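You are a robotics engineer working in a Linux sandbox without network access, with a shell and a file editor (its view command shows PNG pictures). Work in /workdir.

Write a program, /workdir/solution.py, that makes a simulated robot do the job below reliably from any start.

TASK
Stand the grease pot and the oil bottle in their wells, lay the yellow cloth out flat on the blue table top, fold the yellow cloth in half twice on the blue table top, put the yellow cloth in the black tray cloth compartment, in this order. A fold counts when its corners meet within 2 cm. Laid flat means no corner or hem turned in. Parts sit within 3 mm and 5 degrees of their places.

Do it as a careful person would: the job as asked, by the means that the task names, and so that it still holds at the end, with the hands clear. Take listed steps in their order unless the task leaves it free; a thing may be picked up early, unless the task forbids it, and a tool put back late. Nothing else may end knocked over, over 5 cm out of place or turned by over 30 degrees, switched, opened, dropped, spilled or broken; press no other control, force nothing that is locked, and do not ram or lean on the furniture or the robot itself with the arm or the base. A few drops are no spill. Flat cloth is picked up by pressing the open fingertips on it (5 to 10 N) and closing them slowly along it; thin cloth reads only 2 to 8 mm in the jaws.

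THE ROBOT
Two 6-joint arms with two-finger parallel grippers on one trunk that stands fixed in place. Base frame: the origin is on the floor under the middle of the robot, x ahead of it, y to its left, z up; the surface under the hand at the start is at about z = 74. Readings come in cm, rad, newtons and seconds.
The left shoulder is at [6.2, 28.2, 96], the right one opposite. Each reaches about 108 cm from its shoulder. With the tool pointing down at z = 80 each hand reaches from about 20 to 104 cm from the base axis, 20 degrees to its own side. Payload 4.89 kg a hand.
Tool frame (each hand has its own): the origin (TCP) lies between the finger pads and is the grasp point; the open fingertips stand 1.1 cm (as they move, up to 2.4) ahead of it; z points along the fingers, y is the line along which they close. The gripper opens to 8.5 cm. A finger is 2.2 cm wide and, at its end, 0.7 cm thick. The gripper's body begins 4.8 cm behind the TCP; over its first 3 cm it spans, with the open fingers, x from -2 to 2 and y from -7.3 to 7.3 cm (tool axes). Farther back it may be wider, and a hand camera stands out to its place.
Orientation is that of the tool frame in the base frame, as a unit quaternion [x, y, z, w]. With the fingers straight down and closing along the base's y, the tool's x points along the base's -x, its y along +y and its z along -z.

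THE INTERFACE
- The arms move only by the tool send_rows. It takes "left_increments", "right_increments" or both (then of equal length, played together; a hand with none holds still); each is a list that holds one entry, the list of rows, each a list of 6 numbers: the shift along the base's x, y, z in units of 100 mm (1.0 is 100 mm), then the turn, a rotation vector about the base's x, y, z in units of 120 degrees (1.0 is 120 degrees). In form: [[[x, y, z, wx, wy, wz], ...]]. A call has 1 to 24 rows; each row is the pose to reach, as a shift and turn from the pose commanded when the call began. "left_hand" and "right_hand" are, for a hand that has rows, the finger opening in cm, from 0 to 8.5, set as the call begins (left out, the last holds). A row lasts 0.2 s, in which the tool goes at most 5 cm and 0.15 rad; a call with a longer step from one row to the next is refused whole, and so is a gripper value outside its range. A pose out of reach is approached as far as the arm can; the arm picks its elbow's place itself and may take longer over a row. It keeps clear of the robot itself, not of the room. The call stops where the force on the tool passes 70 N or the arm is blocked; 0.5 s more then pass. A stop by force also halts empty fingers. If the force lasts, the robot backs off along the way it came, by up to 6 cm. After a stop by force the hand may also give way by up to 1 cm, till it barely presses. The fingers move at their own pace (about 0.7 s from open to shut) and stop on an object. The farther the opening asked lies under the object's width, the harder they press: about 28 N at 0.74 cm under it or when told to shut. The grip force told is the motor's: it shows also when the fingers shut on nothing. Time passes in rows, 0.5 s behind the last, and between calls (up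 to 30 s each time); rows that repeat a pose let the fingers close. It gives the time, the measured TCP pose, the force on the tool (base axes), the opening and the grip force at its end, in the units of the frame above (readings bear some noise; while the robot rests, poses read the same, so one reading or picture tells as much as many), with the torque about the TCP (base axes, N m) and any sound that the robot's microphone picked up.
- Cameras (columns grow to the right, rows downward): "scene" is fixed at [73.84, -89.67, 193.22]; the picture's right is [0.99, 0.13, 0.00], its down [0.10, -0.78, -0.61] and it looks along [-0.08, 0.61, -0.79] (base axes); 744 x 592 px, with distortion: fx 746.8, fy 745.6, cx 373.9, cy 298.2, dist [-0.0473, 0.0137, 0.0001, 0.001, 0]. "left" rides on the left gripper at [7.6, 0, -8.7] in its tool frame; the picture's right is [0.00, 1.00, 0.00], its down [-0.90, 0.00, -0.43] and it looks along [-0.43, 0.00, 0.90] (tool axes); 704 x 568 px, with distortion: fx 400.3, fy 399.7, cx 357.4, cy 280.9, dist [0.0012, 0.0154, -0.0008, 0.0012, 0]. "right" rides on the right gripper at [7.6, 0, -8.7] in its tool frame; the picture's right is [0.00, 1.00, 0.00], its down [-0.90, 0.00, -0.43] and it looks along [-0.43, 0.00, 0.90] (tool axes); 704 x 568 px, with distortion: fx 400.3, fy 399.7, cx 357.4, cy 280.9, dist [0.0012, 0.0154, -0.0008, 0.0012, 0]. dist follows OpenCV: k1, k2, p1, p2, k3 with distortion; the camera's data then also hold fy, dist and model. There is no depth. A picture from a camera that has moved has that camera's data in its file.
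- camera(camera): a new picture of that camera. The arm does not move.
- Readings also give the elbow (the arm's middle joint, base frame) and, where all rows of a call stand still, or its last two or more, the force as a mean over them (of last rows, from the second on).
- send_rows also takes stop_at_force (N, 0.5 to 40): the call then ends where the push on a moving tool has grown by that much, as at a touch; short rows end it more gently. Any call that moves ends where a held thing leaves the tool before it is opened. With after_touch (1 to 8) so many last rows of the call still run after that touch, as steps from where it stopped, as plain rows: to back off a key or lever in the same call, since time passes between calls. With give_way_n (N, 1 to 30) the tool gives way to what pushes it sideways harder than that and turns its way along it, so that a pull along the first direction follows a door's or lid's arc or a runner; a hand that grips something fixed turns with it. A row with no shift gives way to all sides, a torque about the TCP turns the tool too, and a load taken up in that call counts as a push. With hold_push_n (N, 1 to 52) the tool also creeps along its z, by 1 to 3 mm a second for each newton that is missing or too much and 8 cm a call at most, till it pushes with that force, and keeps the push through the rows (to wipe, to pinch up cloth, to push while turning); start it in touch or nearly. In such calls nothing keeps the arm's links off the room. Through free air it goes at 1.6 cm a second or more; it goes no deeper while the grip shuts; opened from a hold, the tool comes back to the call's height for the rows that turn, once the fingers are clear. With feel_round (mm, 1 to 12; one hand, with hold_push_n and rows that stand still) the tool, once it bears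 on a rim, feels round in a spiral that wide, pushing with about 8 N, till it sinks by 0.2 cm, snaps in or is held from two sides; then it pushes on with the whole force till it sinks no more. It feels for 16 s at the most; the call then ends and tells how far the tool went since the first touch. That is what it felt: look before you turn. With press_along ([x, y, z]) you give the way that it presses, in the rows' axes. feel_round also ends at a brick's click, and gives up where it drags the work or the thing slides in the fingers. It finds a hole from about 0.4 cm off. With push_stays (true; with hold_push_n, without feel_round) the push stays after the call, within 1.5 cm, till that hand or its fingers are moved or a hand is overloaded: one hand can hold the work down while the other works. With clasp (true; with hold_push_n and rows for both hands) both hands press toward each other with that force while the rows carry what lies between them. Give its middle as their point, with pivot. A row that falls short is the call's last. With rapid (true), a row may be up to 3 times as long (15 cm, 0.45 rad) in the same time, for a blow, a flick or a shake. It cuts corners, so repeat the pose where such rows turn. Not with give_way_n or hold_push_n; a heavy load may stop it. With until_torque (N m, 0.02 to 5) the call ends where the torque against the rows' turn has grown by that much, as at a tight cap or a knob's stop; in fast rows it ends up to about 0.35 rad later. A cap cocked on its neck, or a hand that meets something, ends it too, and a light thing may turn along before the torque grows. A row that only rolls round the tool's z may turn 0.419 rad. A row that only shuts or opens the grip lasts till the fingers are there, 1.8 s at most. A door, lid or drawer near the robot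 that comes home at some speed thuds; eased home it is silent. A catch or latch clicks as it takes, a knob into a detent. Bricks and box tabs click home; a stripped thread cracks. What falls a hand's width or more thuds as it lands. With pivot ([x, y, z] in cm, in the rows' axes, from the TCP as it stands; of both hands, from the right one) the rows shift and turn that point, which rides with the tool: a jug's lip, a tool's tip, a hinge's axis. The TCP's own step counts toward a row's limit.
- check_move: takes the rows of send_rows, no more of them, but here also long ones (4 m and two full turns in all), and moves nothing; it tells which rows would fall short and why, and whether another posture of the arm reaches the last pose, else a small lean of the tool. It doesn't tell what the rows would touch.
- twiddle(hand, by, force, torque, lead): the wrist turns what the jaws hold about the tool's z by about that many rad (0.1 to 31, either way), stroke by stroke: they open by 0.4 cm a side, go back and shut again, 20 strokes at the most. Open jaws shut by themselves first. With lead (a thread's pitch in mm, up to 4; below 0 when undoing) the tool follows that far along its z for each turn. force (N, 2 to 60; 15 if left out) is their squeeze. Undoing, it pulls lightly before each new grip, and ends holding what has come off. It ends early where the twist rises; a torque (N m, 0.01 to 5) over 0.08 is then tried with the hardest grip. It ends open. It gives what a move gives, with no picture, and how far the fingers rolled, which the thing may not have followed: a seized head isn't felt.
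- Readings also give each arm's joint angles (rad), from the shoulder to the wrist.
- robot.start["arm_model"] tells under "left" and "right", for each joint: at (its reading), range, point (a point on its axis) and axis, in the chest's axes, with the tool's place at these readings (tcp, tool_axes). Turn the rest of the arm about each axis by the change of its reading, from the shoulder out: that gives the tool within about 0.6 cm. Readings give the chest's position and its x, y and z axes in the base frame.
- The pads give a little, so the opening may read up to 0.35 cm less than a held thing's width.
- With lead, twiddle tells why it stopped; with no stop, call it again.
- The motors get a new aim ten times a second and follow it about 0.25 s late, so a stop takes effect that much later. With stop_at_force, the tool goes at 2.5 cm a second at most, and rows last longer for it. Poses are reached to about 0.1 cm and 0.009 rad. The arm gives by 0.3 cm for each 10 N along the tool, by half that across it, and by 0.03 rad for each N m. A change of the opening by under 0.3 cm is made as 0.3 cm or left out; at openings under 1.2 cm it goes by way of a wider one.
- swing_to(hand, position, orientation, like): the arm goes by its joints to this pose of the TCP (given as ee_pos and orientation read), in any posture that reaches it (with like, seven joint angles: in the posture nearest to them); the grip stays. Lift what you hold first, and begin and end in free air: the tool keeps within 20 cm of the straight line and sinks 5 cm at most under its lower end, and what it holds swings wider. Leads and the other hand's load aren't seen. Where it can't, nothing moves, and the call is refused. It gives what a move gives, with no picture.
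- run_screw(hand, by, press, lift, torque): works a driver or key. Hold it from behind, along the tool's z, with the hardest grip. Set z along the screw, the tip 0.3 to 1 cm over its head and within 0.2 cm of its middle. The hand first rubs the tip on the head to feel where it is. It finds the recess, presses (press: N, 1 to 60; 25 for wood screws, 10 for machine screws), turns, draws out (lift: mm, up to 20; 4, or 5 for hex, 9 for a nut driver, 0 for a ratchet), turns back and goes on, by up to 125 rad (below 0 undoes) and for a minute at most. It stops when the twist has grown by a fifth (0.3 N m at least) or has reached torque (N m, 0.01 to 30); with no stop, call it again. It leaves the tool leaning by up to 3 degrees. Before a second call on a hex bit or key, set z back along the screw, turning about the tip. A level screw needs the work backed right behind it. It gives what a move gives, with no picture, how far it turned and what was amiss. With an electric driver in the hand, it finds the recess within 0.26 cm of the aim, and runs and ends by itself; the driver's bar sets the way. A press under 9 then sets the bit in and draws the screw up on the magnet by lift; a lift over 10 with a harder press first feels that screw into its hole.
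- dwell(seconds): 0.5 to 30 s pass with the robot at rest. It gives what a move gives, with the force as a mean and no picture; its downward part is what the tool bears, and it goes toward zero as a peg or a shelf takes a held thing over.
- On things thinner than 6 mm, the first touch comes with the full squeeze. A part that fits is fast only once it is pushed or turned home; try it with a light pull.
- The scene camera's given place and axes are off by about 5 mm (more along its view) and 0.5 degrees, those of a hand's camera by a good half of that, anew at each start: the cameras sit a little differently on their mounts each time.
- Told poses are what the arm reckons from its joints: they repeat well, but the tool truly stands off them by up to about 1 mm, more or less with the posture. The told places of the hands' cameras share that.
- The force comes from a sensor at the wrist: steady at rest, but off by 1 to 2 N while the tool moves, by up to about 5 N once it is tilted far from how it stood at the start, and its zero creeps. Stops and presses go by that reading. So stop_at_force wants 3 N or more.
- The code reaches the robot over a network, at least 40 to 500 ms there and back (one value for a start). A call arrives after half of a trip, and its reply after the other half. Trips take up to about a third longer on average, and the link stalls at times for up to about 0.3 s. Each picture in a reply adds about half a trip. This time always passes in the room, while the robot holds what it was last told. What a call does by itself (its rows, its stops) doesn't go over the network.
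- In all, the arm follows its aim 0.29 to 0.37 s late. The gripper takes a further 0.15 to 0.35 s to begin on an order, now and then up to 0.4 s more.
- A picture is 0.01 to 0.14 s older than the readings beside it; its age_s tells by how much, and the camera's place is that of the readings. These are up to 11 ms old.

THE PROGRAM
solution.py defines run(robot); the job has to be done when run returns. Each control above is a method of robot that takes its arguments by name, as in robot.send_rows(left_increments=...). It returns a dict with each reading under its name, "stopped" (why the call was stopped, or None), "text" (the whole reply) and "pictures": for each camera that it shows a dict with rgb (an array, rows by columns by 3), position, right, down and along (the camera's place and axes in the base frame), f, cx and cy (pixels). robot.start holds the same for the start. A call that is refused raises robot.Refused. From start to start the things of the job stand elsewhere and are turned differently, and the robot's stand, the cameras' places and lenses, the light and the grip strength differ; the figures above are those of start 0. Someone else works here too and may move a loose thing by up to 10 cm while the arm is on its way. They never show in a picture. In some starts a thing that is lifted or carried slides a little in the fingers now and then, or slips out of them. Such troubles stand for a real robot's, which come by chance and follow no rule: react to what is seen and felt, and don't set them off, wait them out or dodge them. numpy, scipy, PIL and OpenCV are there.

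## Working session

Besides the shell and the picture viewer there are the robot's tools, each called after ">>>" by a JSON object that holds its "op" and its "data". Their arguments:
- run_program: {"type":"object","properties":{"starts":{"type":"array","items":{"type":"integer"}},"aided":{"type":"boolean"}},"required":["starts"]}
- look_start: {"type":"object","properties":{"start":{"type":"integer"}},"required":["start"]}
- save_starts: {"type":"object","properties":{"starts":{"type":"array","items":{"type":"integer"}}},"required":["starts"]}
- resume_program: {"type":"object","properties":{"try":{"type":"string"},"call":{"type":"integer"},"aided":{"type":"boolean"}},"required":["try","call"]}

Start 0 reads:
time_s: 0.0
left_ee_pos: [66.98, 29.38, 108.82]
left_orientation: [0.001, 1.0, 0.001, 0.001]
left_contact_force: [0.0, 0.0, 0.0]
left_moment: [0.0, 0.0, 0.0]
left_finger_gap: 8.53
left_grasp_force: 0.1
left_joint angles: [-0.012, 0.281, 0.0, 1.388, 1.67, 1.573, -0.012]
left_elbow: [17.8, 41.39, 136.81]
right_ee_pos: [53.25, -17.42, 107.33]
right_orientation: [0.0, 1.0, 0.0, 0.0]
right_contact_force: [0.0, 0.0, 0.0]
right_moment: [0.0, 0.0, 0.0]
right_finger_gap: 8.53
right_grasp_force: 0.1
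right_joint angles: [0.225, 0.07, 0.0, 1.679, 1.749, 1.571, 0.225]
right_elbow: [8.71, -40.7, 138.4]
chest position: [0.0, 0.0, 95.99]
chest axes: [[1.0, 0.0, 0.0], [0.0, 1.0, 0.0], [0.0, 0.0, 1.0]]
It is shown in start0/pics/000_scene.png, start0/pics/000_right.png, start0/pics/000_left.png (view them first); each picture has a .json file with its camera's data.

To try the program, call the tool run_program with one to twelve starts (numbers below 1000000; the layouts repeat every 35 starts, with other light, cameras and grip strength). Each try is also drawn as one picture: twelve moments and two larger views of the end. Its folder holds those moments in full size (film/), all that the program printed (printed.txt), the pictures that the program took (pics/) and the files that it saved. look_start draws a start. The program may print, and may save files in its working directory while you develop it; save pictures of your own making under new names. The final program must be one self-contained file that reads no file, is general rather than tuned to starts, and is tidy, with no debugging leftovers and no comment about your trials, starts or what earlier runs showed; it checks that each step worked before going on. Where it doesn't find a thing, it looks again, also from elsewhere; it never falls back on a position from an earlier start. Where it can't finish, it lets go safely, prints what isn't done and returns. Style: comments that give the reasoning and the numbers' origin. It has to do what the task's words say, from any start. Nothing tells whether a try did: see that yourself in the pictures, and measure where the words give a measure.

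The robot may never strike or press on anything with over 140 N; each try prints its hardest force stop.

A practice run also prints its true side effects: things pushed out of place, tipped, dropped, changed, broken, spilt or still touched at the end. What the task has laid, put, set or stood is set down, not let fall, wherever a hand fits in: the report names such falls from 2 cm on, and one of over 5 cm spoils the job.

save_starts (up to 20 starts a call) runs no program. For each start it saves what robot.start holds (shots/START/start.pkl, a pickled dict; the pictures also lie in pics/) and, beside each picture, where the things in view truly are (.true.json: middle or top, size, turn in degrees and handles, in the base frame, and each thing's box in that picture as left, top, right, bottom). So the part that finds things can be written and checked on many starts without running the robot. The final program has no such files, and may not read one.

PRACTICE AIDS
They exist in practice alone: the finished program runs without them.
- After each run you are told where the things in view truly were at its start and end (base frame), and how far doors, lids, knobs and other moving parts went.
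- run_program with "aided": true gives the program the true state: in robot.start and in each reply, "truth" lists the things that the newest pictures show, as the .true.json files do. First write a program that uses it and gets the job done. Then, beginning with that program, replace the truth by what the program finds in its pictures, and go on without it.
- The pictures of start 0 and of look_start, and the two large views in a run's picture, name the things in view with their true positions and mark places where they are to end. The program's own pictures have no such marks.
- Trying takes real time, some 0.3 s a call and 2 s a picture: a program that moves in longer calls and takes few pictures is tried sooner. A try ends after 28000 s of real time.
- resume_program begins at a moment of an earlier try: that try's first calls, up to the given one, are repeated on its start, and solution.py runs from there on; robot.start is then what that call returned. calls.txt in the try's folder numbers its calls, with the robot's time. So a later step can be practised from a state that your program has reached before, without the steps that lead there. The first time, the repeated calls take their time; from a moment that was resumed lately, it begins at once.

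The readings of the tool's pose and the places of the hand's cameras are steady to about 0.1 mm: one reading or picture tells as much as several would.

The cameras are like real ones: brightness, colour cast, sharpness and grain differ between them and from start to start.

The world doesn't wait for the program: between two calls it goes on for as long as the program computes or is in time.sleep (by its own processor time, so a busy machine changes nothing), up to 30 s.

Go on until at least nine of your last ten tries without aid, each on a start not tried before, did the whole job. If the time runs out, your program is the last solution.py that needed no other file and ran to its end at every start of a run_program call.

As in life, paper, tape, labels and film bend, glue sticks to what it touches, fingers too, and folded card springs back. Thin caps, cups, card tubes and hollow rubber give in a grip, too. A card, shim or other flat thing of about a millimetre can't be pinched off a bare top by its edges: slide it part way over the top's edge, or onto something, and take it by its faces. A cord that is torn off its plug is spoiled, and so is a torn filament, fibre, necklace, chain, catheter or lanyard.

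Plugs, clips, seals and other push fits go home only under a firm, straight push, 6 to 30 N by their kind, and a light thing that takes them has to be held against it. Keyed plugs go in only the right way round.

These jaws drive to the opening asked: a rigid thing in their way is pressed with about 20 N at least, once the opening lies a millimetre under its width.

```bash
cd /workdir; ls -laR . | head -50; cat start0/pics/*.json; nproc; free -g; python3 -V
```

```text
.:
total 16
drwxr-xr-x  4 agent agent 4096 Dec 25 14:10 .
drwxr-xr-x 22 root  root  4096 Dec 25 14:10 ..
drwxr-xr-x  2 agent agent 4096 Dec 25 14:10 pics
drwxr-xr-x  3 agent agent 4096 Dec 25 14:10 start0

./pics:
total 8
drwxr-xr-x 2 agent agent 4096 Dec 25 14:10 .
drwxr-xr-x 4 agent agent 4096 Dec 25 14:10 ..

./start0:
total 12
drwxr-xr-x 3 agent agent 4096 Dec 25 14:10 .
drwxr-xr-x 4 agent agent 4096 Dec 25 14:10 ..
drwxr-xr-x 2 agent agent 4096 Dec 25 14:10 pics

./start0/pics:
total 1576
drwxr-xr-x 2 agent agent   4096 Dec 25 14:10 .
drwxr-xr-x 3 agent agent   4096 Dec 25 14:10 ..
-rw-r--r-- 1 agent agent    271 Jan  1  1970 000_left.json
-rw-r--r-- 1 agent agent 519728 Jan  1  1970 000_left.png
-rw-r--r-- 1 agent agent    274 Jan  1  1970 000_right.json
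-rw-r--r-- 1 agent agent 510878 Jan  1  1970 000_right.png
-rw-r--r-- 1 agent agent    272 Jan  1  1970 000_scene.json
-rw-r--r-- 1 agent agent 561033 Jan  1  1970 000_scene.png
{"position": [59.17, 29.34, 117.39], "right": [0.0016, 1.0, 0.0013], "down": [0.9026, -0.0019, 0.4305], "along": [0.4305, 0.0004, -0.9026], "f": 400.3, "cx": 357.4, "cy": 280.9, "fy": 399.7, "dist": [0.0012, 0.0154, -0.0008, 0.0012, 0], "model": "radial", "age_s": 0.037}{"position": [45.66, -17.44, 115.91], "right": [-0.0005, 1.0, -0.0016], "down": [0.9028, 0.0011, 0.4301], "along": [0.4301, -0.0012, -0.9028], "f": 400.3, "cx": 357.4, "cy": 280.9, "fy": 399.7, "dist": [0.0012, 0.0154, -0.0008, 0.0012, 0], "model": "radial", "age_s": 0.028}{"position": [73.84, -89.67, 193.22], "right": [0.9916, 0.1294, 0.0], "down": [0.1021, -0.7819, -0.615], "along": [-0.0796, 0.6098, -0.7885], "f": 746.8, "cx": 373.9, "cy": 298.2, "fy": 745.6, "dist": [-0.0473, 0.0137, 0.0001, 0.001, 0], "model": "radial", "age_s": 0.016}2
               total        used        free      shared  buff/cache   available
Mem:               3           0           3           0           0           3
Swap:              0           0           0
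Python 3.13.15
```

View /workdir/start0/pics/000_scene.png

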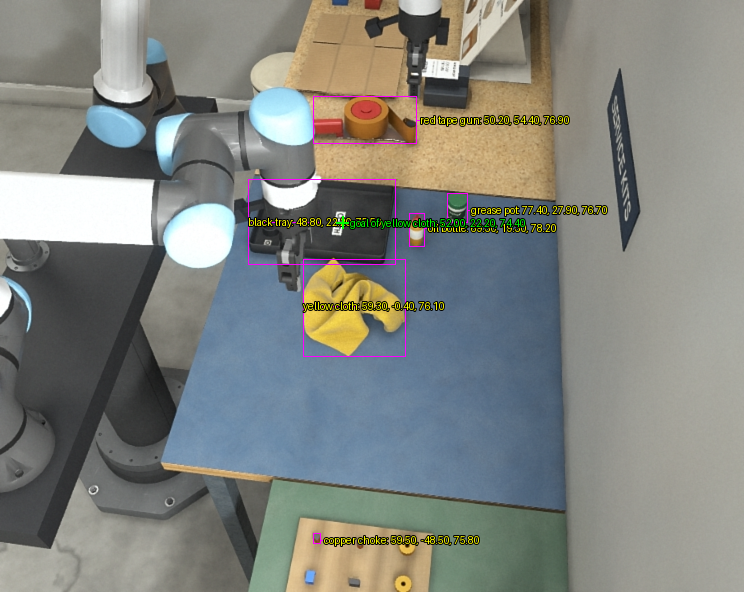

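View /workdir/start0/pics/000_left.png

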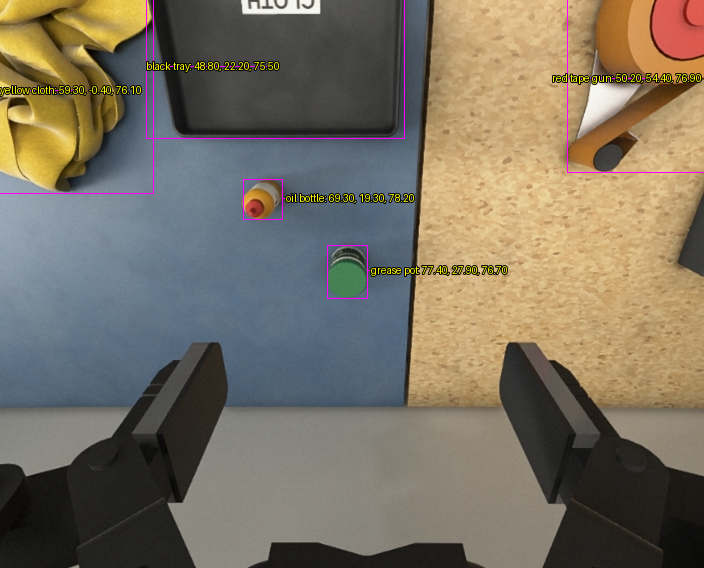

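View /workdir/start0/pics/000_right.png

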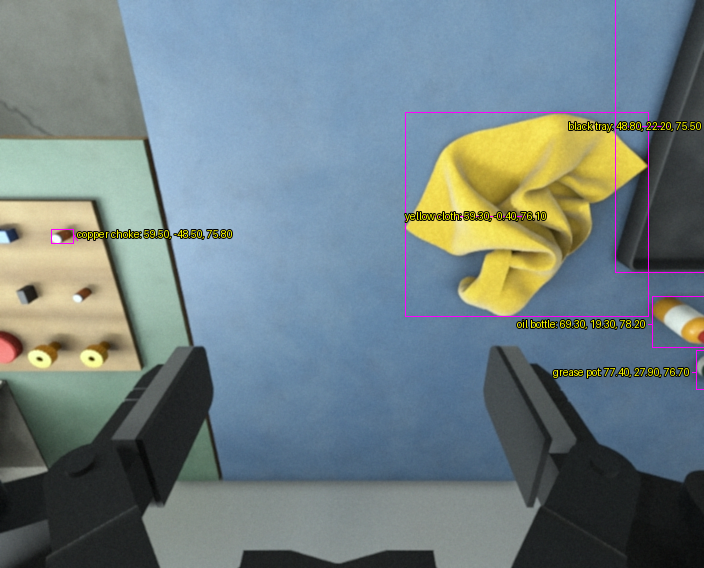

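>>> {"op": "save_starts", "data": {"starts": [0,1,2,3,4,5,6,7,8,9,10,11,12,13,14,15,16,17,18,19]}}

```text
shots/0: start.pkl, pics/000_scene.true.json, pics/000_right.true.json, pics/000_left.true.json
shots/1: start.pkl, pics/000_scene.true.json, pics/000_right.true.json, pics/000_left.true.json
shots/2: start.pkl, pics/000_scene.true.json, pics/000_right.true.json, pics/000_left.true.json
shots/3: start.pkl, pics/000_scene.true.json, pics/000_right.true.json, pics/000_left.true.json
shots/4: start.pkl, pics/000_scene.true.json, pics/000_right.true.json, pics/000_left.true.json
shots/5: start.pkl, pics/000_scene.true.json, pics/000_right.true.json, pics/000_left.true.json
shots/6: start.pkl, pics/000_scene.true.json, pics/000_right.true.json, pics/000_left.true.json
shots/7: start.pkl, pics/000_scene.true.json, pics/000_right.true.json, pics/000_left.true.json
shots/8: start.pkl, pics/000_scene.true.json, pics/000_right.true.json, pics/000_left.true.json
shots/9: start.pkl, pics/000_scene.true.json, pics/000_right.true.json, pics/000_left.true.json
shots/10: start.pkl, pics/000_scene.true.json, pics/000_right.true.json, pics/000_left.true.json
shots/11: start.pkl, pics/000_scene.true.json, pics/000_right.true.json, pics/000_left.true.json
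shots/12: start.pkl, pics/000_scene.true.json, pics/000_right.true.json, pics/000_left.true.json
shots/13: start.pkl, pics/000_scene.true.json, pics/000_right.true.json, pics/000_left.true.json
shots/14: start.pkl, pics/000_scene.true.json, pics/000_right.true.json, pics/000_left.true.json
shots/15: start.pkl, pics/000_scene.true.json, pics/000_right.true.json, pics/000_left.true.json
shots/16: start.pkl, pics/000_scene.true.json, pics/000_right.true.json, pics/000_left.true.json
shots/17: start.pkl, pics/000_scene.true.json, pics/000_right.true.json, pics/000_left.true.json
shots/18: start.pkl, pics/000_scene.true.json, pics/000_right.true.json, pics/000_left.true.json
shots/19: start.pkl, pics/000_scene.true.json, pics/000_right.true.json, pics/000_left.true.json
```

>>> {"op": "look_start", "data": {"start": 1}}

```text
time_s: 0.0
left_ee_pos: [53.2, 17.71, 101.76]
left_orientation: [0.0, 1.0, 0.0, 0.0]
left_contact_force: [0.0, 0.0, 0.0]
left_moment: [0.0, 0.0, 0.0]
left_finger_gap: 8.51
left_grasp_force: 0.0
left_joint angles: [0.22, 0.098, 0.0, 1.792, 1.89, 1.571, 0.22]
left_elbow: [9.91, 40.39, 138.29]
right_ee_pos: [63.94, -28.9, 101.08]
right_orientation: [0.0, 1.0, 0.0, 0.0]
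right_contact_force: [0.0, 0.0, 0.0]
right_moment: [0.0, 0.0, 0.0]
right_finger_gap: 8.51
right_grasp_force: 0.0
right_joint angles: [-0.005, 0.25, 0.0, 1.63, 1.88, 1.571, -0.005]
right_elbow: [16.51, -41.39, 137.2]
chest position: [-0.0, 0.01, 95.99]
chest axes: [[1.0, 0.0, 0.0], [0.0, 1.0, 0.0], [0.0, 0.0, 1.0]]
pictures: runs/002_start1/pics/000_scene.png, runs/002_start1/pics/000_right.png, runs/002_start1/pics/000_left.png
```

>>> {"op": "save_starts", "data": {"starts": [20,21,22,23,24,25,26,27,28,29,30,31,32,33,34,35,36,70,71,105]}}

```text
shots/20: start.pkl, pics/000_scene.true.json, pics/000_right.true.json, pics/000_left.true.json
shots/21: start.pkl, pics/000_scene.true.json, pics/000_right.true.json, pics/000_left.true.json
shots/22: start.pkl, pics/000_scene.true.json, pics/000_right.true.json, pics/000_left.true.json
shots/23: start.pkl, pics/000_scene.true.json, pics/000_right.true.json, pics/000_left.true.json
shots/24: start.pkl, pics/000_scene.true.json, pics/000_right.true.json, pics/000_left.true.json
shots/25: start.pkl, pics/000_scene.true.json, pics/000_right.true.json, pics/000_left.true.json
shots/26: start.pkl, pics/000_scene.true.json, pics/000_right.true.json, pics/000_left.true.json
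shots/27: start.pkl, pics/000_scene.true.json, pics/000_right.true.json, pics/000_left.true.json
shots/28: start.pkl, pics/000_scene.true.json, pics/000_right.true.json, pics/000_left.true.json
shots/29: start.pkl, pics/000_scene.true.json, pics/000_right.true.json, pics/000_left.true.json
shots/30: start.pkl, pics/000_scene.true.json, pics/000_right.true.json, pics/000_left.true.json
shots/31: start.pkl, pics/000_scene.true.json, pics/000_right.true.json, pics/000_left.true.json
shots/32: start.pkl, pics/000_scene.true.json, pics/000_right.true.json, pics/000_left.true.json
shots/33: start.pkl, pics/000_scene.true.json, pics/000_right.true.json, pics/000_left.true.json
shots/34: start.pkl, pics/000_scene.true.json, pics/000_right.true.json, pics/000_left.true.json
shots/35: start.pkl, pics/000_scene.true.json, pics/000_right.true.json, pics/000_left.true.json
shots/36: start.pkl, pics/000_scene.true.json, pics/000_right.true.json, pics/000_left.true.json
shots/70: start.pkl, pics/000_scene.true.json, pics/000_right.true.json, pics/000_left.true.json
shots/71: start.pkl, pics/000_scene.true.json, pics/000_right.true.json, pics/000_left.true.json
shots/105: start.pkl, pics/000_scene.true.json, pics/000_right.true.json, pics/000_left.true.json
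```

```bash
cd /workdir; cat shots/0/pics/000_scene.true.json; echo; cat shots/1/pics/000_scene.true.json; echo; python3 -c "
import pickle
d=pickle.load(open('shots/0/start.pkl','rb'))
for k,v in d.items():
    if k!='pictures': print(k, repr(v))
print({k:{a:(b if a!='rgb' else b.shape) for a,b in v.items()} for k,v in d['pictures'].items()})
"; pip list 2>/dev/null
```

```text
{"time_s": 0.0, "things": [{"name": "grease pot", "centre": [77.4, 27.9, 76.7], "size": [4.2, 4.2, 5.4], "yaw": -50.0, "tilt": 0, "foot_top_z": [74.0, 79.4], "box": [447, 193, 467, 222]}, {"name": "oil bottle", "centre": [69.3, 19.3, 78.2], "size": [3.0, 3.0, 8.4], "yaw": 151.0, "tilt": 0, "foot_top_z": [74.0, 82.4], "box": [409, 213, 424, 246]}, {"name": "yellow cloth", "centre": [59.3, -0.4, 76.1], "corners": [[47.8, 2.5, 74.1], [59.2, -12.0, 74.1], [69.1, -2.3, 74.1], [52.6, 11.4, 75.2]], "top_z": 80.8, "own_corners": [[68.7, -2.6, 74.4], [59.7, 1.5, 74.1], [52.6, 11.4, 75.2], [59.2, -12.0, 74.1]], "lies_open": 0.3, "box": [303, 259, 405, 356]}, {"name": "blue table top", "top": [64.8, -1.3, 74.0], "size": [72.4, 69.0], "yaw": 90.0}, {"name": "black tray cloth compartment", "top": [52.0, 22.2, 74.4], "size": [20.6, 21.6], "yaw": 90.0}, {"name": "black tray", "centre": [48.8, 22.2, 75.5], "size": [21.5, 29.0, 3.0], "yaw": -90.0, "tilt": 0, "foot_top_z": [74.0, 77.0], "box": [248, 179, 395, 264]}, {"name": "red tape gun", "centre": [50.2, 54.4, 76.9], "size": [30.7, 12.5, 5.8], "yaw": 10.0, "tilt": 0, "foot_top_z": [74.0, 79.8], "handles": [[41.3, 51.1, 76.9]], "box": [313, 96, 416, 143]}, {"name": "copper choke", "centre": [59.5, -48.5, 75.8], "size": [1.1, 1.1, 1.8], "yaw": -90.0, "tilt": 0, "foot_top_z": [74.9, 76.7], "box": [313, 533, 320, 543]}]}
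{"time_s": 0.0, "things": [{"name": "grease pot", "centre": [65.4, 21.1, 76.7], "size": [4.2, 4.2, 5.4], "yaw": 43.0, "tilt": 0, "foot_top_z": [74.0, 79.4], "box": [312, 479, 342, 518]}, {"name": "oil bottle", "centre": [62.7, 13.9, 78.2], "size": [3.0, 3.0, 8.4], "yaw": -33.0, "tilt": 0, "foot_top_z": [74.0, 82.4], "box": [316, 434, 336, 466]}, {"name": "yellow cloth", "centre": [46.7, -20.1, 76.3], "corners": [[37.0, -18.1, 74.1], [35.6, -28.1, 75.1], [54.6, -27.6, 74.1], [51.0, -11.0, 74.1]], "top_z": 81.1, "own_corners": [[54.6, -27.6, 74.1], [48.2, -17.4, 74.1], [51.0, -11.0, 74.1], [36.1, -27.6, 74.1]], "lies_open": 0.24, "box": [287, 227, 369, 316]}, {"name": "blue table top", "top": [54.8, -11.3, 74.0], "size": [72.4, 69.0], "yaw": 90.0}, {"name": "black tray cloth compartment", "top": [42.0, 12.2, 74.4], "size": [20.6, 21.6], "yaw": 90.0}, {"name": "black tray", "centre": [38.8, 12.2, 75.5], "size": [21.5, 29.0, 3.0], "yaw": -90.0, "tilt": 0, "foot_top_z": [74.0, 77.0], "box": [352, 310, 565, 481]}, {"name": "thumb nut", "centre": [64.0, -58.5, 76.3], "size": [2.6, 2.6, 2.8], "yaw": -90.0, "tilt": 0, "foot_top_z": [74.9, 77.7], "box": [192, 160, 205, 176]}, {"name": "red tape gun", "centre": [40.2, 44.4, 76.9], "size": [30.7, 12.5, 5.8], "yaw": 10.0, "tilt": 0, "foot_top_z": [74.0, 79.8], "handles": [[31.3, 41.1, 76.9]], "box": [450, 496, 634, 602]}, {"name": "copper choke", "centre": [56.5, -58.5, 75.8], "size": [1.1, 1.1, 1.8], "yaw": -90.0, "tilt": 0, "foot_top_z": [74.9, 76.7], "box": [229, 156, 235, 165]}, {"name": "copper choke", "centre": [49.5, -58.5, 75.8], "size": [1.1, 1.1, 1.8], "yaw": -90.0, "tilt": 0, "foot_top_z": [74.9, 76.7], "box": [260, 148, 265, 157]}, {"name": "thumb nut", "centre": [64.0, -64.5, 76.3], "size": [2.6, 2.6, 2.8], "yaw": -90.0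, "tilt": 0, "foot_top_z": [74.9, 77.7], "box": [185, 144, 198, 159]}, {"name": "motor brush", "centre": [56.5, -64.7, 75.7], "size": [0.8, 1.7, 1.6], "yaw": -90.0, "tilt": 0, "foot_top_z": [74.9, 76.5], "box": [222, 141, 229, 150]}]}
stopped None
text 'time_s: 0.0\nleft_ee_pos: [66.98, 29.38, 108.82]\nleft_orientation: [0.001, 1.0, 0.001, 0.001]\nleft_contact_force: [0.0, 0.0, 0.0]\nleft_moment: [0.0, 0.0, 0.0]\nleft_finger_gap: 8.53\nleft_grasp_force: 0.1\nleft_joint angles: [-0.012, 0.281, 0.0, 1.388, 1.67, 1.573, -0.012]\nleft_elbow: [17.8, 41.39, 136.81]\nright_ee_pos: [53.25, -17.42, 107.33]\nright_orientation: [0.0, 1.0, 0.0, 0.0]\nright_contact_force: [0.0, 0.0, 0.0]\nright_moment: [0.0, 0.0, 0.0]\nright_finger_gap: 8.53\nright_grasp_force: 0.1\nright_joint angles: [0.225, 0.07, 0.0, 1.679, 1.749, 1.571, 0.225]\nright_elbow: [8.71, -40.7, 138.4]\nchest position: [0.0, 0.0, 95.99]\nchest axes: [[1.0, 0.0, 0.0], [0.0, 1.0, 0.0], [0.0, 0.0, 1.0]]'
time_s 0.0
left_ee_pos [66.98, 29.38, 108.82]
left_orientation [0.001, 1.0, 0.001, 0.001]
left_contact_force [0.0, 0.0, 0.0]
left_moment [0.0, 0.0, 0.0]
left_finger_gap 8.53
left_grasp_force 0.1
left_joint angles [-0.012, 0.281, 0.0, 1.388, 1.67, 1.573, -0.012]
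left_elbow [17.8, 41.39, 136.81]
right_ee_pos [53.25, -17.42, 107.33]
right_orientation [0.0, 1.0, 0.0, 0.0]
right_contact_force [0.0, 0.0, 0.0]
right_moment [0.0, 0.0, 0.0]
right_finger_gap 8.53
right_grasp_force 0.1
right_joint angles [0.225, 0.07, 0.0, 1.679, 1.749, 1.571, 0.225]
right_elbow [8.71, -40.7, 138.4]
chest position [0.0, 0.0, 95.99]
chest axes [[1.0, 0.0, 0.0], [0.0, 1.0, 0.0], [0.0, 0.0, 1.0]]
arm_model {'left': {'at': [-0.01204, 0.28065, 0.0, 1.38806, 1.67028, 1.57289, -0.01309], 'range': [[-2.96706, 2.96706], [-1.65806, 1.95477], [0.0, 0.0], [0.03491, 2.86234], [-1.15192, 4.76475], [-2.96706, 2.96706], [-3.05433, 3.05433]], 'point': [[6.0, 42.0, 0.0], [6.17, 28.2, 0.0], [6.17, 28.2, 0.0], [17.78, 41.44, 40.84], [56.79, 41.91, 37.01], [56.94, 29.21, 37.01], [66.96, 29.35, 27.02]], 'axis': [[0.0, 0.0, -1.0], [-0.012, 0.9999, 0.0], [0.0, 0.0, 0.0], [-0.012, 0.9999, 0.0], [0.012, -0.9999, 0.0], [0.9999, 0.012, 0.0016], [-0.0016, -0.0021, 1.0]], 'slides': [False, False, False, False, False, False, False], 'tcp': [66.98, 29.38, 12.82], 'tool_axes': [[-1.0, 0.0011, -0.0016], [0.0011, 1.0, 0.0021], [0.0016, 0.0021, -1.0]]}, 'right': {'at': [0.2255, 0.06929, 0.0, 1.67813, 1.7483, 1.57149, 0.2248], 'range': [[-2.96706, 2.96706], [-1.65806, 1.95477], [0.0, 0.0], [0.03491, 2.86234], [-1.15192, 4.76475], [-2.96706, 2.96706], [-3.05433, 3.05433]], 'point': [[6.0, -42.0, 0.0], [2.91, -28.55, 0.0], [2.91, -28.55, 0.0], [8.71, -40.66, 42.4], [46.33, -32.03, 35.5], [43.49, -19.65, 35.5], [53.24, -17.42, 25.51]], 'axis': [[0.0, 0.0, 1.0], [-0.2236, 0.9747, 0.0], [0.0, 0.0, 0.0], [-0.2236, 0.9747, 0.0], [0.2236, -0.9747, 0.0], [-0.9747, -0.2236, -0.0007], [0.0008, -0.0005, -1.0]], 'slides': [False, False, False, False, False, False, False], 'tcp': [53.25, -17.43, 11.31], 'tool_axes':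 [[-1.0, -0.0008, -0.0008], [-0.0008, 1.0, -0.0005], [0.0008, -0.0005, -1.0]]}}
{'scene': {'position': array([ 73.84, -89.67, 193.22]), 'right': array([0.9916, 0.1294, 0.    ]), 'down': array([ 0.1021, -0.7819, -0.615 ]), 'along': array([-0.0796,  0.6098, -0.7885]), 'f': 746.8, 'cx': 373.9, 'cy': 298.2, 'fy': 745.6, 'dist': array([-0.0473,  0.0137,  0.0001,  0.001 ,  0.    ]), 'model': 'radial', 'age_s': 0.016, 'rgb': (592, 744, 3)}, 'right': {'position': array([ 45.66, -17.44, 115.91]), 'right': array([-5.0e-04,  1.0e+00, -1.6e-03]), 'down': array([0.9028, 0.0011, 0.4301]), 'along': array([ 0.4301, -0.0012, -0.9028]), 'f': 400.3, 'cx': 357.4, 'cy': 280.9, 'fy': 399.7, 'dist': array([ 0.0012,  0.0154, -0.0008,  0.0012,  0.    ]), 'model': 'radial', 'age_s': 0.028, 'rgb': (568, 704, 3)}, 'left': {'position': array([ 59.17,  29.34, 117.39]), 'right': array([0.0016, 1.    , 0.0013]), 'down': array([ 0.9026, -0.0019,  0.4305]), 'along': array([ 4.305e-01,  4.000e-04, -9.026e-01]), 'f': 400.3, 'cx': 357.4, 'cy': 280.9, 'fy': 399.7, 'dist': array([ 0.0012,  0.0154, -0.0008,  0.0012,  0.    ]), 'model': 'radial', 'age_s': 0.037, 'rgb': (568, 704, 3)}}
```

```bash
cd /workdir; mkdir -p tools tmp; cat > tools/mont.py <<'E'
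import sys, cv2, numpy as np
def montage(ims, cols, w=None, labels=None):
    if w is None: w = 1800//cols
    h = max(int(im.shape[0]*w/im.shape[1]) for im in ims)
    rows=(len(ims)+cols-1)//cols
    M=np.zeros((rows*h,cols*w,3),np.uint8)
    for i,im in enumerate(ims):
        if im.ndim==2: im=cv2.cvtColor(im,cv2.COLOR_GRAY2BGR)
        t=cv2.resize(im,(w,int(im.shape[0]*w/im.shape[1])),interpolation=cv2.INTER_AREA)
        if labels: 
            cv2.putText(t,str(labels[i]),(4,16),0,0.5,(0,0,0),3); cv2.putText(t,str(labels[i]),(4,16),0,0.5,(255,255,255),1)
        M[(i//cols)*h:(i//cols)*h+t.shape[0],(i%cols)*w:(i%cols+1)*w]=t
    return M
if __name__=='__main__':
    out=sys.argv[1]; cols=int(sys.argv[2]); fs=sys.argv[3:]
    cv2.imwrite(out,montage([cv2.imread(f) for f in fs],cols,labels=[f[-32:] for f in fs]))
E
python3 tools/mont.py tmp/m1.jpg 4 $(for i in $(seq 0 11); do echo shots/$i/pics/000_scene.png; done)
python3 tools/mont.py tmp/m2.jpg 4 $(for i in $(seq 12 23); do echo shots/$i/pics/000_scene.png; done)
python3 tools/mont.py tmp/m3.jpg 4 $(for i in $(seq 24 35); do echo shots/$i/pics/000_scene.png; done)
python3 - <<'E'
import json,pickle,glob
for i in list(range(37))+[70,71,105]:
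    T={}
    for c in ['scene','left','right']:
        for t in json.load(open(f'shots/{i}/pics/000_{c}.true.json'))['things']: T[t['name']]=t
    d=pickle.load(open(f'shots/{i}/start.pkl','rb'))
    g=lambda n,k: T.get(n,{}).get(k)
    print(i,'tab',g('blue table top','top'),g('blue table top','size'),g('blue table top','yaw'),'tray',g('black tray','centre'),g('black tray','yaw'),g('black tray','size'),'comp',g('black tray cloth compartment','top'),g('black tray cloth compartment','size'))
    print('    pot',g('grease pot','centre'),g('grease pot','size'),'oil',g('oil bottle','centre'),g('oil bottle','size'),'cloth',g('yellow cloth','centre'),g('yellow cloth','lies_open'),g('yellow cloth','top_z'),'cam',d['pictures']['scene']['position'], d['chest position'])
E
```

```text
0 tab [64.8, -1.3, 74.0] [72.4, 69.0] 90.0 tray [48.8, 22.2, 75.5] -90.0 [21.5, 29.0, 3.0] comp [52.0, 22.2, 74.4] [20.6, 21.6]
    pot [77.4, 27.9, 76.7] [4.2, 4.2, 5.4] oil [69.3, 19.3, 78.2] [3.0, 3.0, 8.4] cloth [59.3, -0.4, 76.1] 0.3 80.8 cam [ 73.84 -89.67 193.22] [0.0, 0.0, 95.99]
1 tab [54.8, -11.3, 74.0] [72.4, 69.0] 90.0 tray [38.8, 12.2, 75.5] -90.0 [21.5, 29.0, 3.0] comp [42.0, 12.2, 74.4] [20.6, 21.6]
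    pot [65.4, 21.1, 76.7] [4.2, 4.2, 5.4] oil [62.7, 13.9, 78.2] [3.0, 3.0, 8.4] cloth [46.7, -20.1, 76.3] 0.24 81.1 cam [ 73.1   51.71 166.55] [-0.0, 0.01, 95.99]
2 tab [54.8, -1.3, 74.0] [72.4, 69.0] 90.0 tray [38.8, 22.2, 75.5] -90.0 [21.5, 29.0, 3.0] comp [42.0, 22.2, 74.4] [20.6, 21.6]
    pot [66.8, 8.3, 76.7] [4.2, 4.2, 5.4] oil [67.5, 16.1, 78.2] [3.0, 3.0, 8.4] cloth [50.1, -7.8, 75.9] 0.27 80.4 cam [ 74.48  64.03 164.05] [-0.01, -0.0, 96.01]
3 tab [69.8, -11.3, 74.0] [72.4, 69.0] 90.0 tray [53.8, 12.2, 75.5] -90.0 [21.5, 29.0, 3.0] comp [57.0, 12.2, 74.4] [20.6, 21.6]
    pot [82.9, 14.1, 76.7] [4.2, 4.2, 5.4] oil [78.2, 3.1, 78.2] [3.0, 3.0, 8.4] cloth [59.3, -8.5, 76.2] 0.27 80.7 cam [ 77.31 -93.18 148.46] [0.01, -0.01, 96.02]
4 tab [54.8, -1.3, 74.0] [72.4, 69.0] 90.0 tray [38.8, 22.2, 75.5] -90.0 [21.5, 29.0, 3.0] comp [42.0, 22.2, 74.4] [20.6, 21.6]
    pot [59.0, 25.7, 76.7] [4.2, 4.2, 5.4] oil [63.6, 17.4, 78.2] [3.0, 3.0, 8.4] cloth [51.9, -3.8, 76.0] 0.25 80.5 cam [  29.47 -110.8   167.83] [0.0, -0.01, 96.0]
5 tab [74.8, -11.3, 74.0] [72.4, 69.0] 90.0 tray [58.8, 12.2, 75.5] -90.0 [21.5, 29.0, 3.0] comp [62.0, 12.2, 74.4] [20.6, 21.6]
    pot [95.0, 15.4, 76.7] [4.2, 4.2, 5.4] oil [85.5, 17.2, 78.2] [3.0, 3.0, 8.4] cloth [66.2, -10.7, 76.1] 0.26 80.5 cam [ 94.51 -66.8  171.95] [-0.0, 0.0, 96.02]
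6 tab [59.8, 3.7, 74.0] [72.4, 69.0] 90.0 tray [43.8, 27.2, 75.5] -90.0 [21.5, 29.0, 3.0] comp [47.0, 27.2, 74.4] [20.6, 21.6]
    pot [68.5, 34.6, 76.7] [4.2, 4.2, 5.4] oil [62.9, 15.2, 78.2] [3.0, 3.0, 8.4] cloth [54.5, -0.6, 76.3] 0.24 80.6 cam [ 22.7   78.68 148.68] [0.03, 0.01, 96.0]
7 tab None None None tray [63.8, 17.2, 75.5] -90.0 [21.5, 29.0, 3.0] comp [67.0, 17.2, 74.4] [20.6, 21.6]
    pot [89.0, 2.1, 76.7] [4.2, 4.2, 5.4] oil [99.8, 23.8, 78.2] [3.0, 3.0, 8.4] cloth [76.1, -11.9, 76.3] 0.25 80.6 cam [ 83.7  -88.27 148.92] [0.0, 0.03, 96.01]
8 tab [64.8, -1.3, 74.0] [72.4, 69.0] 90.0 tray None None None comp [52.0, 22.2, 74.4] [20.6, 21.6]
    pot [80.8, 28.7, 76.7] [4.2, 4.2, 5.4] oil [78.1, 16.1, 78.2] [3.0, 3.0, 8.4] cloth [65.0, -6.3, 76.1] 0.25 80.8 cam [ 85.23 102.22 154.21] [0.01, -0.01, 96.03]
9 tab [54.8, -1.3, 74.0] [72.4, 69.0] 90.0 tray [38.8, 22.2, 75.5] -90.0 [21.5, 29.0, 3.0] comp [42.0, 22.2, 74.4] [20.6, 21.6]
    pot [63.0, 23.2, 76.7] [4.2, 4.2, 5.4] oil [65.4, 6.5, 78.2] [3.0, 3.0, 8.4] cloth [50.4, -10.6, 76.3] 0.22 80.1 cam [ 11.49 -69.38 153.45] [-0.02, 0.0, 96.02]
10 tab [54.8, -6.3, 74.0] [72.4, 69.0] 90.0 tray [38.8, 17.2, 75.5] -90.0 [21.5, 29.0, 3.0] comp [42.0, 17.2, 74.4] [20.6, 21.6]
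    pot [66.4, -3.7, 76.7] [4.2, 4.2, 5.4] oil [73.3, 15.4, 78.2] [3.0, 3.0, 8.4] cloth [47.8, -12.5, 76.0] 0.25 80.2 cam [  7.91  70.3  139.79] [-0.0, -0.02, 95.99]
11 tab [59.8, -6.3, 74.0] [72.4, 69.0] 90.0 tray [43.8, 17.2, 75.5] -90.0 [21.5, 29.0, 3.0] comp [47.0, 17.2, 74.4] [20.6, 21.6]
    pot [67.3, 18.1, 76.7] [4.2, 4.2, 5.4] oil [72.5, 3.3, 78.2] [3.0, 3.0, 8.4] cloth [48.1, -2.5, 76.3] 0.24 80.2 cam [ 70.68  56.26 168.72] [0.01, -0.01, 95.99]
12 tab [69.8, -6.3, 74.0] [72.4, 69.0] 90.0 tray [53.8, 17.2, 75.5] -90.0 [21.5, 29.0, 3.0] comp [57.0, 17.2, 74.4] [20.6, 21.6]
    pot [90.8, 20.4, 76.7] [4.2, 4.2, 5.4] oil [85.9, 14.0, 78.2] [3.0, 3.0, 8.4] cloth [67.2, -6.3, 76.2] 0.26 81.6 cam [ 80.32  64.3  161.48] [0.01, 0.0, 95.97]
13 tab None None None tray [58.8, 12.2, 75.5] -90.0 [21.5, 29.0, 3.0] comp [62.0, 12.2, 74.4] [20.6, 21.6]
    pot [82.4, 19.5, 76.7] [4.2, 4.2, 5.4] oil [85.1, 0.2, 78.2] [3.0, 3.0, 8.4] cloth [70.9, -16.8, 76.2] 0.24 79.9 cam [ 95.63 -86.93 152.39] [0.03, 0.01, 96.01]
14 tab [59.8, -6.3, 74.0] [72.4, 69.0] 90.0 tray [43.8, 17.2, 75.5] -90.0 [21.5, 29.0, 3.0] comp [47.0, 17.2, 74.4] [20.6, 21.6]
    pot [80.1, 18.6, 76.7] [4.2, 4.2, 5.4] oil [63.6, 15.5, 78.2] [3.0, 3.0, 8.4] cloth [49.6, -3.3, 76.2] 0.25 79.7 cam [ 81.83  87.03 186.18] [0.01, 0.01, 96.01]
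15 tab [54.8, -11.3, 74.0] [72.4, 69.0] 90.0 tray [38.8, 12.2, 75.5] -90.0 [21.5, 29.0, 3.0] comp None None
    pot [69.4, 20.3, 76.7] [4.2, 4.2, 5.4] oil [62.9, -1.2, 78.2] [3.0, 3.0, 8.4] cloth [53.6, -13.5, 76.0] 0.26 80.7 cam [  5.11  37.9  165.95] [-0.0, -0.01, 96.0]
16 tab [79.8, -6.3, 74.0] [72.4, 69.0] 90.0 tray [63.8, 17.2, 75.5] -90.0 [21.5, 29.0, 3.0] comp [67.0, 17.2, 74.4] [20.6, 21.6]
    pot [88.2, 22.8, 76.7] [4.2, 4.2, 5.4] oil [97.0, 11.4, 78.2] [3.0, 3.0, 8.4] cloth [72.2, -10.3, 76.4] 0.25 80.3 cam [ 98.62 -72.43 163.63] [0.01, 0.0, 96.03]
17 tab [64.8, -1.3, 74.0] [72.4, 69.0] 90.0 tray [48.8, 22.2, 75.5] -90.0 [21.5, 29.0, 3.0] comp [52.0, 22.2, 74.4] [20.6, 21.6]
    pot [71.9, 20.7, 76.7] [4.2, 4.2, 5.4] oil [82.5, 21.0, 78.2] [3.0, 3.0, 8.4] cloth [60.5, 1.9, 76.2] 0.27 80.4 cam [  36.51 -108.08  170.41] [-0.01, 0.01, 95.99]
18 tab [54.8, -11.3, 74.0] [72.4, 69.0] 90.0 tray [38.8, 12.2, 75.5] -90.0 [21.5, 29.0, 3.0] comp [42.0, 12.2, 74.4] [20.6, 21.6]
    pot [69.8, 12.9, 76.7] [4.2, 4.2, 5.4] oil [59.4, 13.0, 78.2] [3.0, 3.0, 8.4] cloth [50.8, -11.5, 76.2] 0.27 80.6 cam [ 16.55  41.73 169.97] [-0.0, -0.0, 96.01]
19 tab [64.8, 3.7, 74.0] [72.4, 69.0] 90.0 tray [48.8, 27.2, 75.5] -90.0 [21.5, 29.0, 3.0] comp [52.0, 27.2, 74.4] [20.6, 21.6]
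    pot [82.0, 26.2, 76.7] [4.2, 4.2, 5.4] oil [78.2, 17.5, 78.2] [3.0, 3.0, 8.4] cloth [61.5, -2.6, 76.2] 0.27 80.0 cam [ 75.09 -68.43 159.76] [-0.0, 0.01, 96.0]
20 tab [69.8, -6.3, 74.0] [72.4, 69.0] 90.0 tray [53.8, 17.2, 75.5] -90.0 [21.5, 29.0, 3.0] comp [57.0, 17.2, 74.4] [20.6, 21.6]
    pot [76.1, 13.0, 76.7] [4.2, 4.2, 5.4] oil [86.0, 17.4, 78.2] [3.0, 3.0, 8.4] cloth [64.3, -14.9, 76.2] 0.24 81.2 cam [ 73.89  99.63 182.41] [-0.02, 0.0, 96.0]
21 tab [54.8, -6.3, 74.0] [72.4, 69.0] 90.0 tray [38.8, 17.2, 75.5] -90.0 [21.5, 29.0, 3.0] comp [42.0, 17.2, 74.4] [20.6, 21.6]
    pot [72.8, 4.7, 76.7] [4.2, 4.2, 5.4] oil [60.6, 17.1, 78.2] [3.0, 3.0, 8.4] cloth [54.8, -12.5, 76.0] 0.26 81.1 cam [ 77.67  72.96 147.05] [0.01, -0.01, 96.0]
22 tab None None None tray [58.8, 22.2, 75.5] -90.0 [21.5, 29.0, 3.0] comp [62.0, 22.2, 74.4] [20.6, 21.6]
    pot [80.4, 19.0, 76.7] [4.2, 4.2, 5.4] oil [84.5, 8.7, 78.2] [3.0, 3.0, 8.4] cloth [67.8, -5.5, 76.2] 0.26 79.9 cam [ 83.2  -67.33 166.16] [-0.0, 0.0, 96.01]
23 tab [64.8, -11.3, 74.0] [72.4, 69.0] 90.0 tray [48.8, 12.2, 75.5] -90.0 [21.5, 29.0, 3.0] comp [52.0, 12.2, 74.4] [20.6, 21.6]
    pot [83.5, 15.0, 76.7] [4.2, 4.2, 5.4] oil [79.4, -6.5, 78.2] [3.0, 3.0, 8.4] cloth [60.5, -11.4, 76.2] 0.25 80.9 cam [ 81.37  61.52 157.57] [0.0, -0.01, 96.0]
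24 tab [74.8, -31.3, 74.0] [72.4, 69.0] 90.0 tray [58.8, -7.8, 75.5] -90.0 [21.5, 29.0, 3.0] comp [62.1, -7.8, 74.4] [20.6, 21.6]
    pot [84.0, 0.8, 76.7] [4.2, 4.2, 5.4] oil [82.9, -14.8, 78.2] [3.0, 3.0, 8.4] cloth [63.5, -35.8, 76.2] 0.25 80.4 cam [  91.87 -109.01  151.32] [-0.0, 0.01, 96.01]
25 tab [54.8, -31.3, 74.0] [72.4, 69.0] 90.0 tray [38.8, -7.8, 75.5] -90.0 [21.5, 29.0, 3.0] comp [42.1, -7.8, 74.4] [20.6, 21.6]
    pot [70.3, -22.7, 76.7] [4.2, 4.2, 5.4] oil [68.0, 1.1, 78.2] [3.0, 3.0, 8.4] cloth [45.7, -32.2, 76.1] 0.26 80.7 cam [  71.27 -113.71  145.5 ] [0.01, 0.02, 96.02]
26 tab [54.8, -11.3, 74.0] [72.4, 69.0] 90.0 tray [38.8, 12.2, 75.5] -90.0 [21.5, 29.0, 3.0] comp [42.0, 12.2, 74.4] [20.6, 21.6]
    pot [64.0, -3.4, 76.7] [4.2, 4.2, 5.4] oil [57.1, 3.0, 78.2] [3.0, 3.0, 8.4] cloth [50.4, -14.0, 76.1] 0.27 80.9 cam [  9.95 -89.5  138.85] [-0.01, 0.01, 96.0]
27 tab [54.8, -6.3, 74.0] [72.4, 69.0] 90.0 tray [38.8, 17.2, 75.5] -90.0 [21.5, 29.0, 3.0] comp [42.0, 17.2, 74.4] [20.6, 21.6]
    pot [74.4, 16.5, 76.7] [4.2, 4.2, 5.4] oil [62.7, 6.7, 78.2] [3.0, 3.0, 8.4] cloth [49.1, -6.1, 76.2] 0.23 80.1 cam [ 27.11 -88.3  144.07] [-0.0, 0.01, 96.01]
28 tab [59.8, -6.3, 74.0] [72.4, 69.0] 90.0 tray [43.8, 17.2, 75.5] -90.0 [21.5, 29.0, 3.0] comp [47.0, 17.2, 74.4] [20.6, 21.6]
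    pot [76.7, 4.1, 76.7] [4.2, 4.2, 5.4] oil [70.0, 11.7, 78.2] [3.0, 3.0, 8.4] cloth [55.3, -10.1, 76.2] 0.24 79.9 cam [ 14.   -80.34 144.15] [0.0, -0.02, 95.99]
29 tab [54.8, -1.3, 74.0] [72.4, 69.0] 90.0 tray [38.8, 22.2, 75.5] -90.0 [21.5, 29.0, 3.0] comp [42.0, 22.2, 74.4] [20.6, 21.6]
    pot [62.0, 20.4, 76.7] [4.2, 4.2, 5.4] oil [58.8, 13.2, 78.2] [3.0, 3.0, 8.4] cloth [52.6, -1.3, 76.2] 0.25 80.4 cam [  3.3  -66.98 150.17] [0.01, -0.0, 95.99]
30 tab [74.8, -11.3, 74.0] [72.4, 69.0] 90.0 tray [58.8, 12.2, 75.5] -90.0 [21.5, 29.0, 3.0] comp [62.0, 12.2, 74.4] [20.6, 21.6]
    pot [81.8, 1.1, 76.7] [4.2, 4.2, 5.4] oil [81.0, 16.0, 78.2] [3.0, 3.0, 8.4] cloth [70.1, -9.9, 76.1] 0.25 80.3 cam [ 91.02  65.87 152.57] [-0.01, 0.0, 95.98]
31 tab [59.8, 3.7, 74.0] [72.4, 69.0] 90.0 tray [43.8, 27.2, 75.5] -90.0 [21.5, 29.0, 3.0] comp [47.0, 27.2, 74.4] [20.6, 21.6]
    pot [70.6, 9.4, 76.7] [4.2, 4.2, 5.4] oil [69.3, 31.9, 78.2] [3.0, 3.0, 8.4] cloth [47.4, -1.1, 76.3] 0.24 79.9 cam [ 12.85  81.87 146.65] [0.01, -0.0, 96.0]
32 tab None None None tray [43.8, 17.2, 75.5] -90.0 [21.5, 29.0, 3.0] comp None None
    pot [76.8, 8.7, 76.7] [4.2, 4.2, 5.4] oil [67.2, 22.5, 78.2] [3.0, 3.0, 8.4] cloth [61.1, -4.9, 76.1] 0.27 80.5 cam [ 73.15 -70.79 166.56] [0.01, 0.01, 96.02]
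33 tab [79.8, 3.7, 74.0] [72.4, 69.0] 90.0 tray [63.8, 27.2, 75.5] -90.0 [21.5, 29.0, 3.0] comp [67.0, 27.2, 74.4] [20.6, 21.6]
    pot [92.5, 10.7, 76.7] [4.2, 4.2, 5.4] oil [92.2, 21.5, 78.2] [3.0, 3.0, 8.4] cloth [67.7, 2.1, 76.1] 0.26 80.6 cam [ 86.63 -69.08 159.61] [0.0, 0.01, 96.0]
34 tab [59.8, -6.3, 74.0] [72.4, 69.0] 90.0 tray [43.8, 17.2, 75.5] -90.0 [21.5, 29.0, 3.0] comp [47.0, 17.2, 74.4] [20.6, 21.6]
    pot [66.2, 20.1, 76.7] [4.2, 4.2, 5.4] oil [64.9, 4.7, 78.2] [3.0, 3.0, 8.4] cloth [48.9, -12.8, 76.0] 0.25 80.0 cam [ 80.86 -90.51 140.13] [-0.01, 0.0, 96.02]
35 tab [64.8, -1.3, 74.0] [72.4, 69.0] 90.0 tray [48.8, 22.2, 75.5] -90.0 [21.5, 29.0, 3.0] comp [52.0, 22.2, 74.4] [20.6, 21.6]
    pot [77.4, 27.9, 76.7] [4.2, 4.2, 5.4] oil [69.3, 19.3, 78.2] [3.0, 3.0, 8.4] cloth [59.3, -0.4, 76.1] 0.3 80.8 cam [  12.49 -107.4   159.74] [-0.0, -0.0, 95.99]
36 tab [54.8, -11.3, 74.0] [72.4, 69.0] 90.0 tray [38.8, 12.2, 75.5] -90.0 [21.5, 29.0, 3.0] comp [42.0, 12.2, 74.4] [20.6, 21.6]
    pot [65.4, 21.1, 76.7] [4.2, 4.2, 5.4] oil [62.7, 13.9, 78.2] [3.0, 3.0, 8.4] cloth [46.7, -20.1, 76.3] 0.24 81.1 cam [ -18.86 -128.7   201.4 ] [-0.01, 0.0, 95.98]
70 tab None None None tray [48.8, 22.2, 75.5] -90.0 [21.5, 29.0, 3.0] comp [52.0, 22.2, 74.4] [20.6, 21.6]
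    pot [77.4, 27.9, 76.7] [4.2, 4.2, 5.4] oil [69.3, 19.3, 78.2] [3.0, 3.0, 8.4] cloth [59.3, -0.4, 76.1] 0.3 80.8 cam [ 80.71 -81.73 147.17] [0.02, 0.0, 95.99]
71 tab [54.8, -11.3, 74.0] [72.4, 69.0] 90.0 tray [38.8, 12.2, 75.5] -90.0 [21.5, 29.0, 3.0] comp [42.0, 12.2, 74.4] [20.6, 21.6]
    pot [65.4, 21.1, 76.7] [4.2, 4.2, 5.4] oil [62.7, 13.9, 78.2] [3.0, 3.0, 8.4] cloth [46.7, -20.1, 76.3] 0.24 81.1 cam [  2.24  51.89 200.87] [0.0, -0.01, 96.02]
105 tab [64.8, -1.3, 74.0] [72.4, 69.0] 90.0 tray None None None comp [52.0, 22.2, 74.4] [20.6, 21.6]
    pot [77.4, 27.9, 76.7] [4.2, 4.2, 5.4] oil [69.3, 19.3, 78.2] [3.0, 3.0, 8.4] cloth [59.3, -0.4, 76.1] 0.3 80.8 cam [ 70.02  80.68 179.9 ] [0.01, -0.02, 96.01]
```

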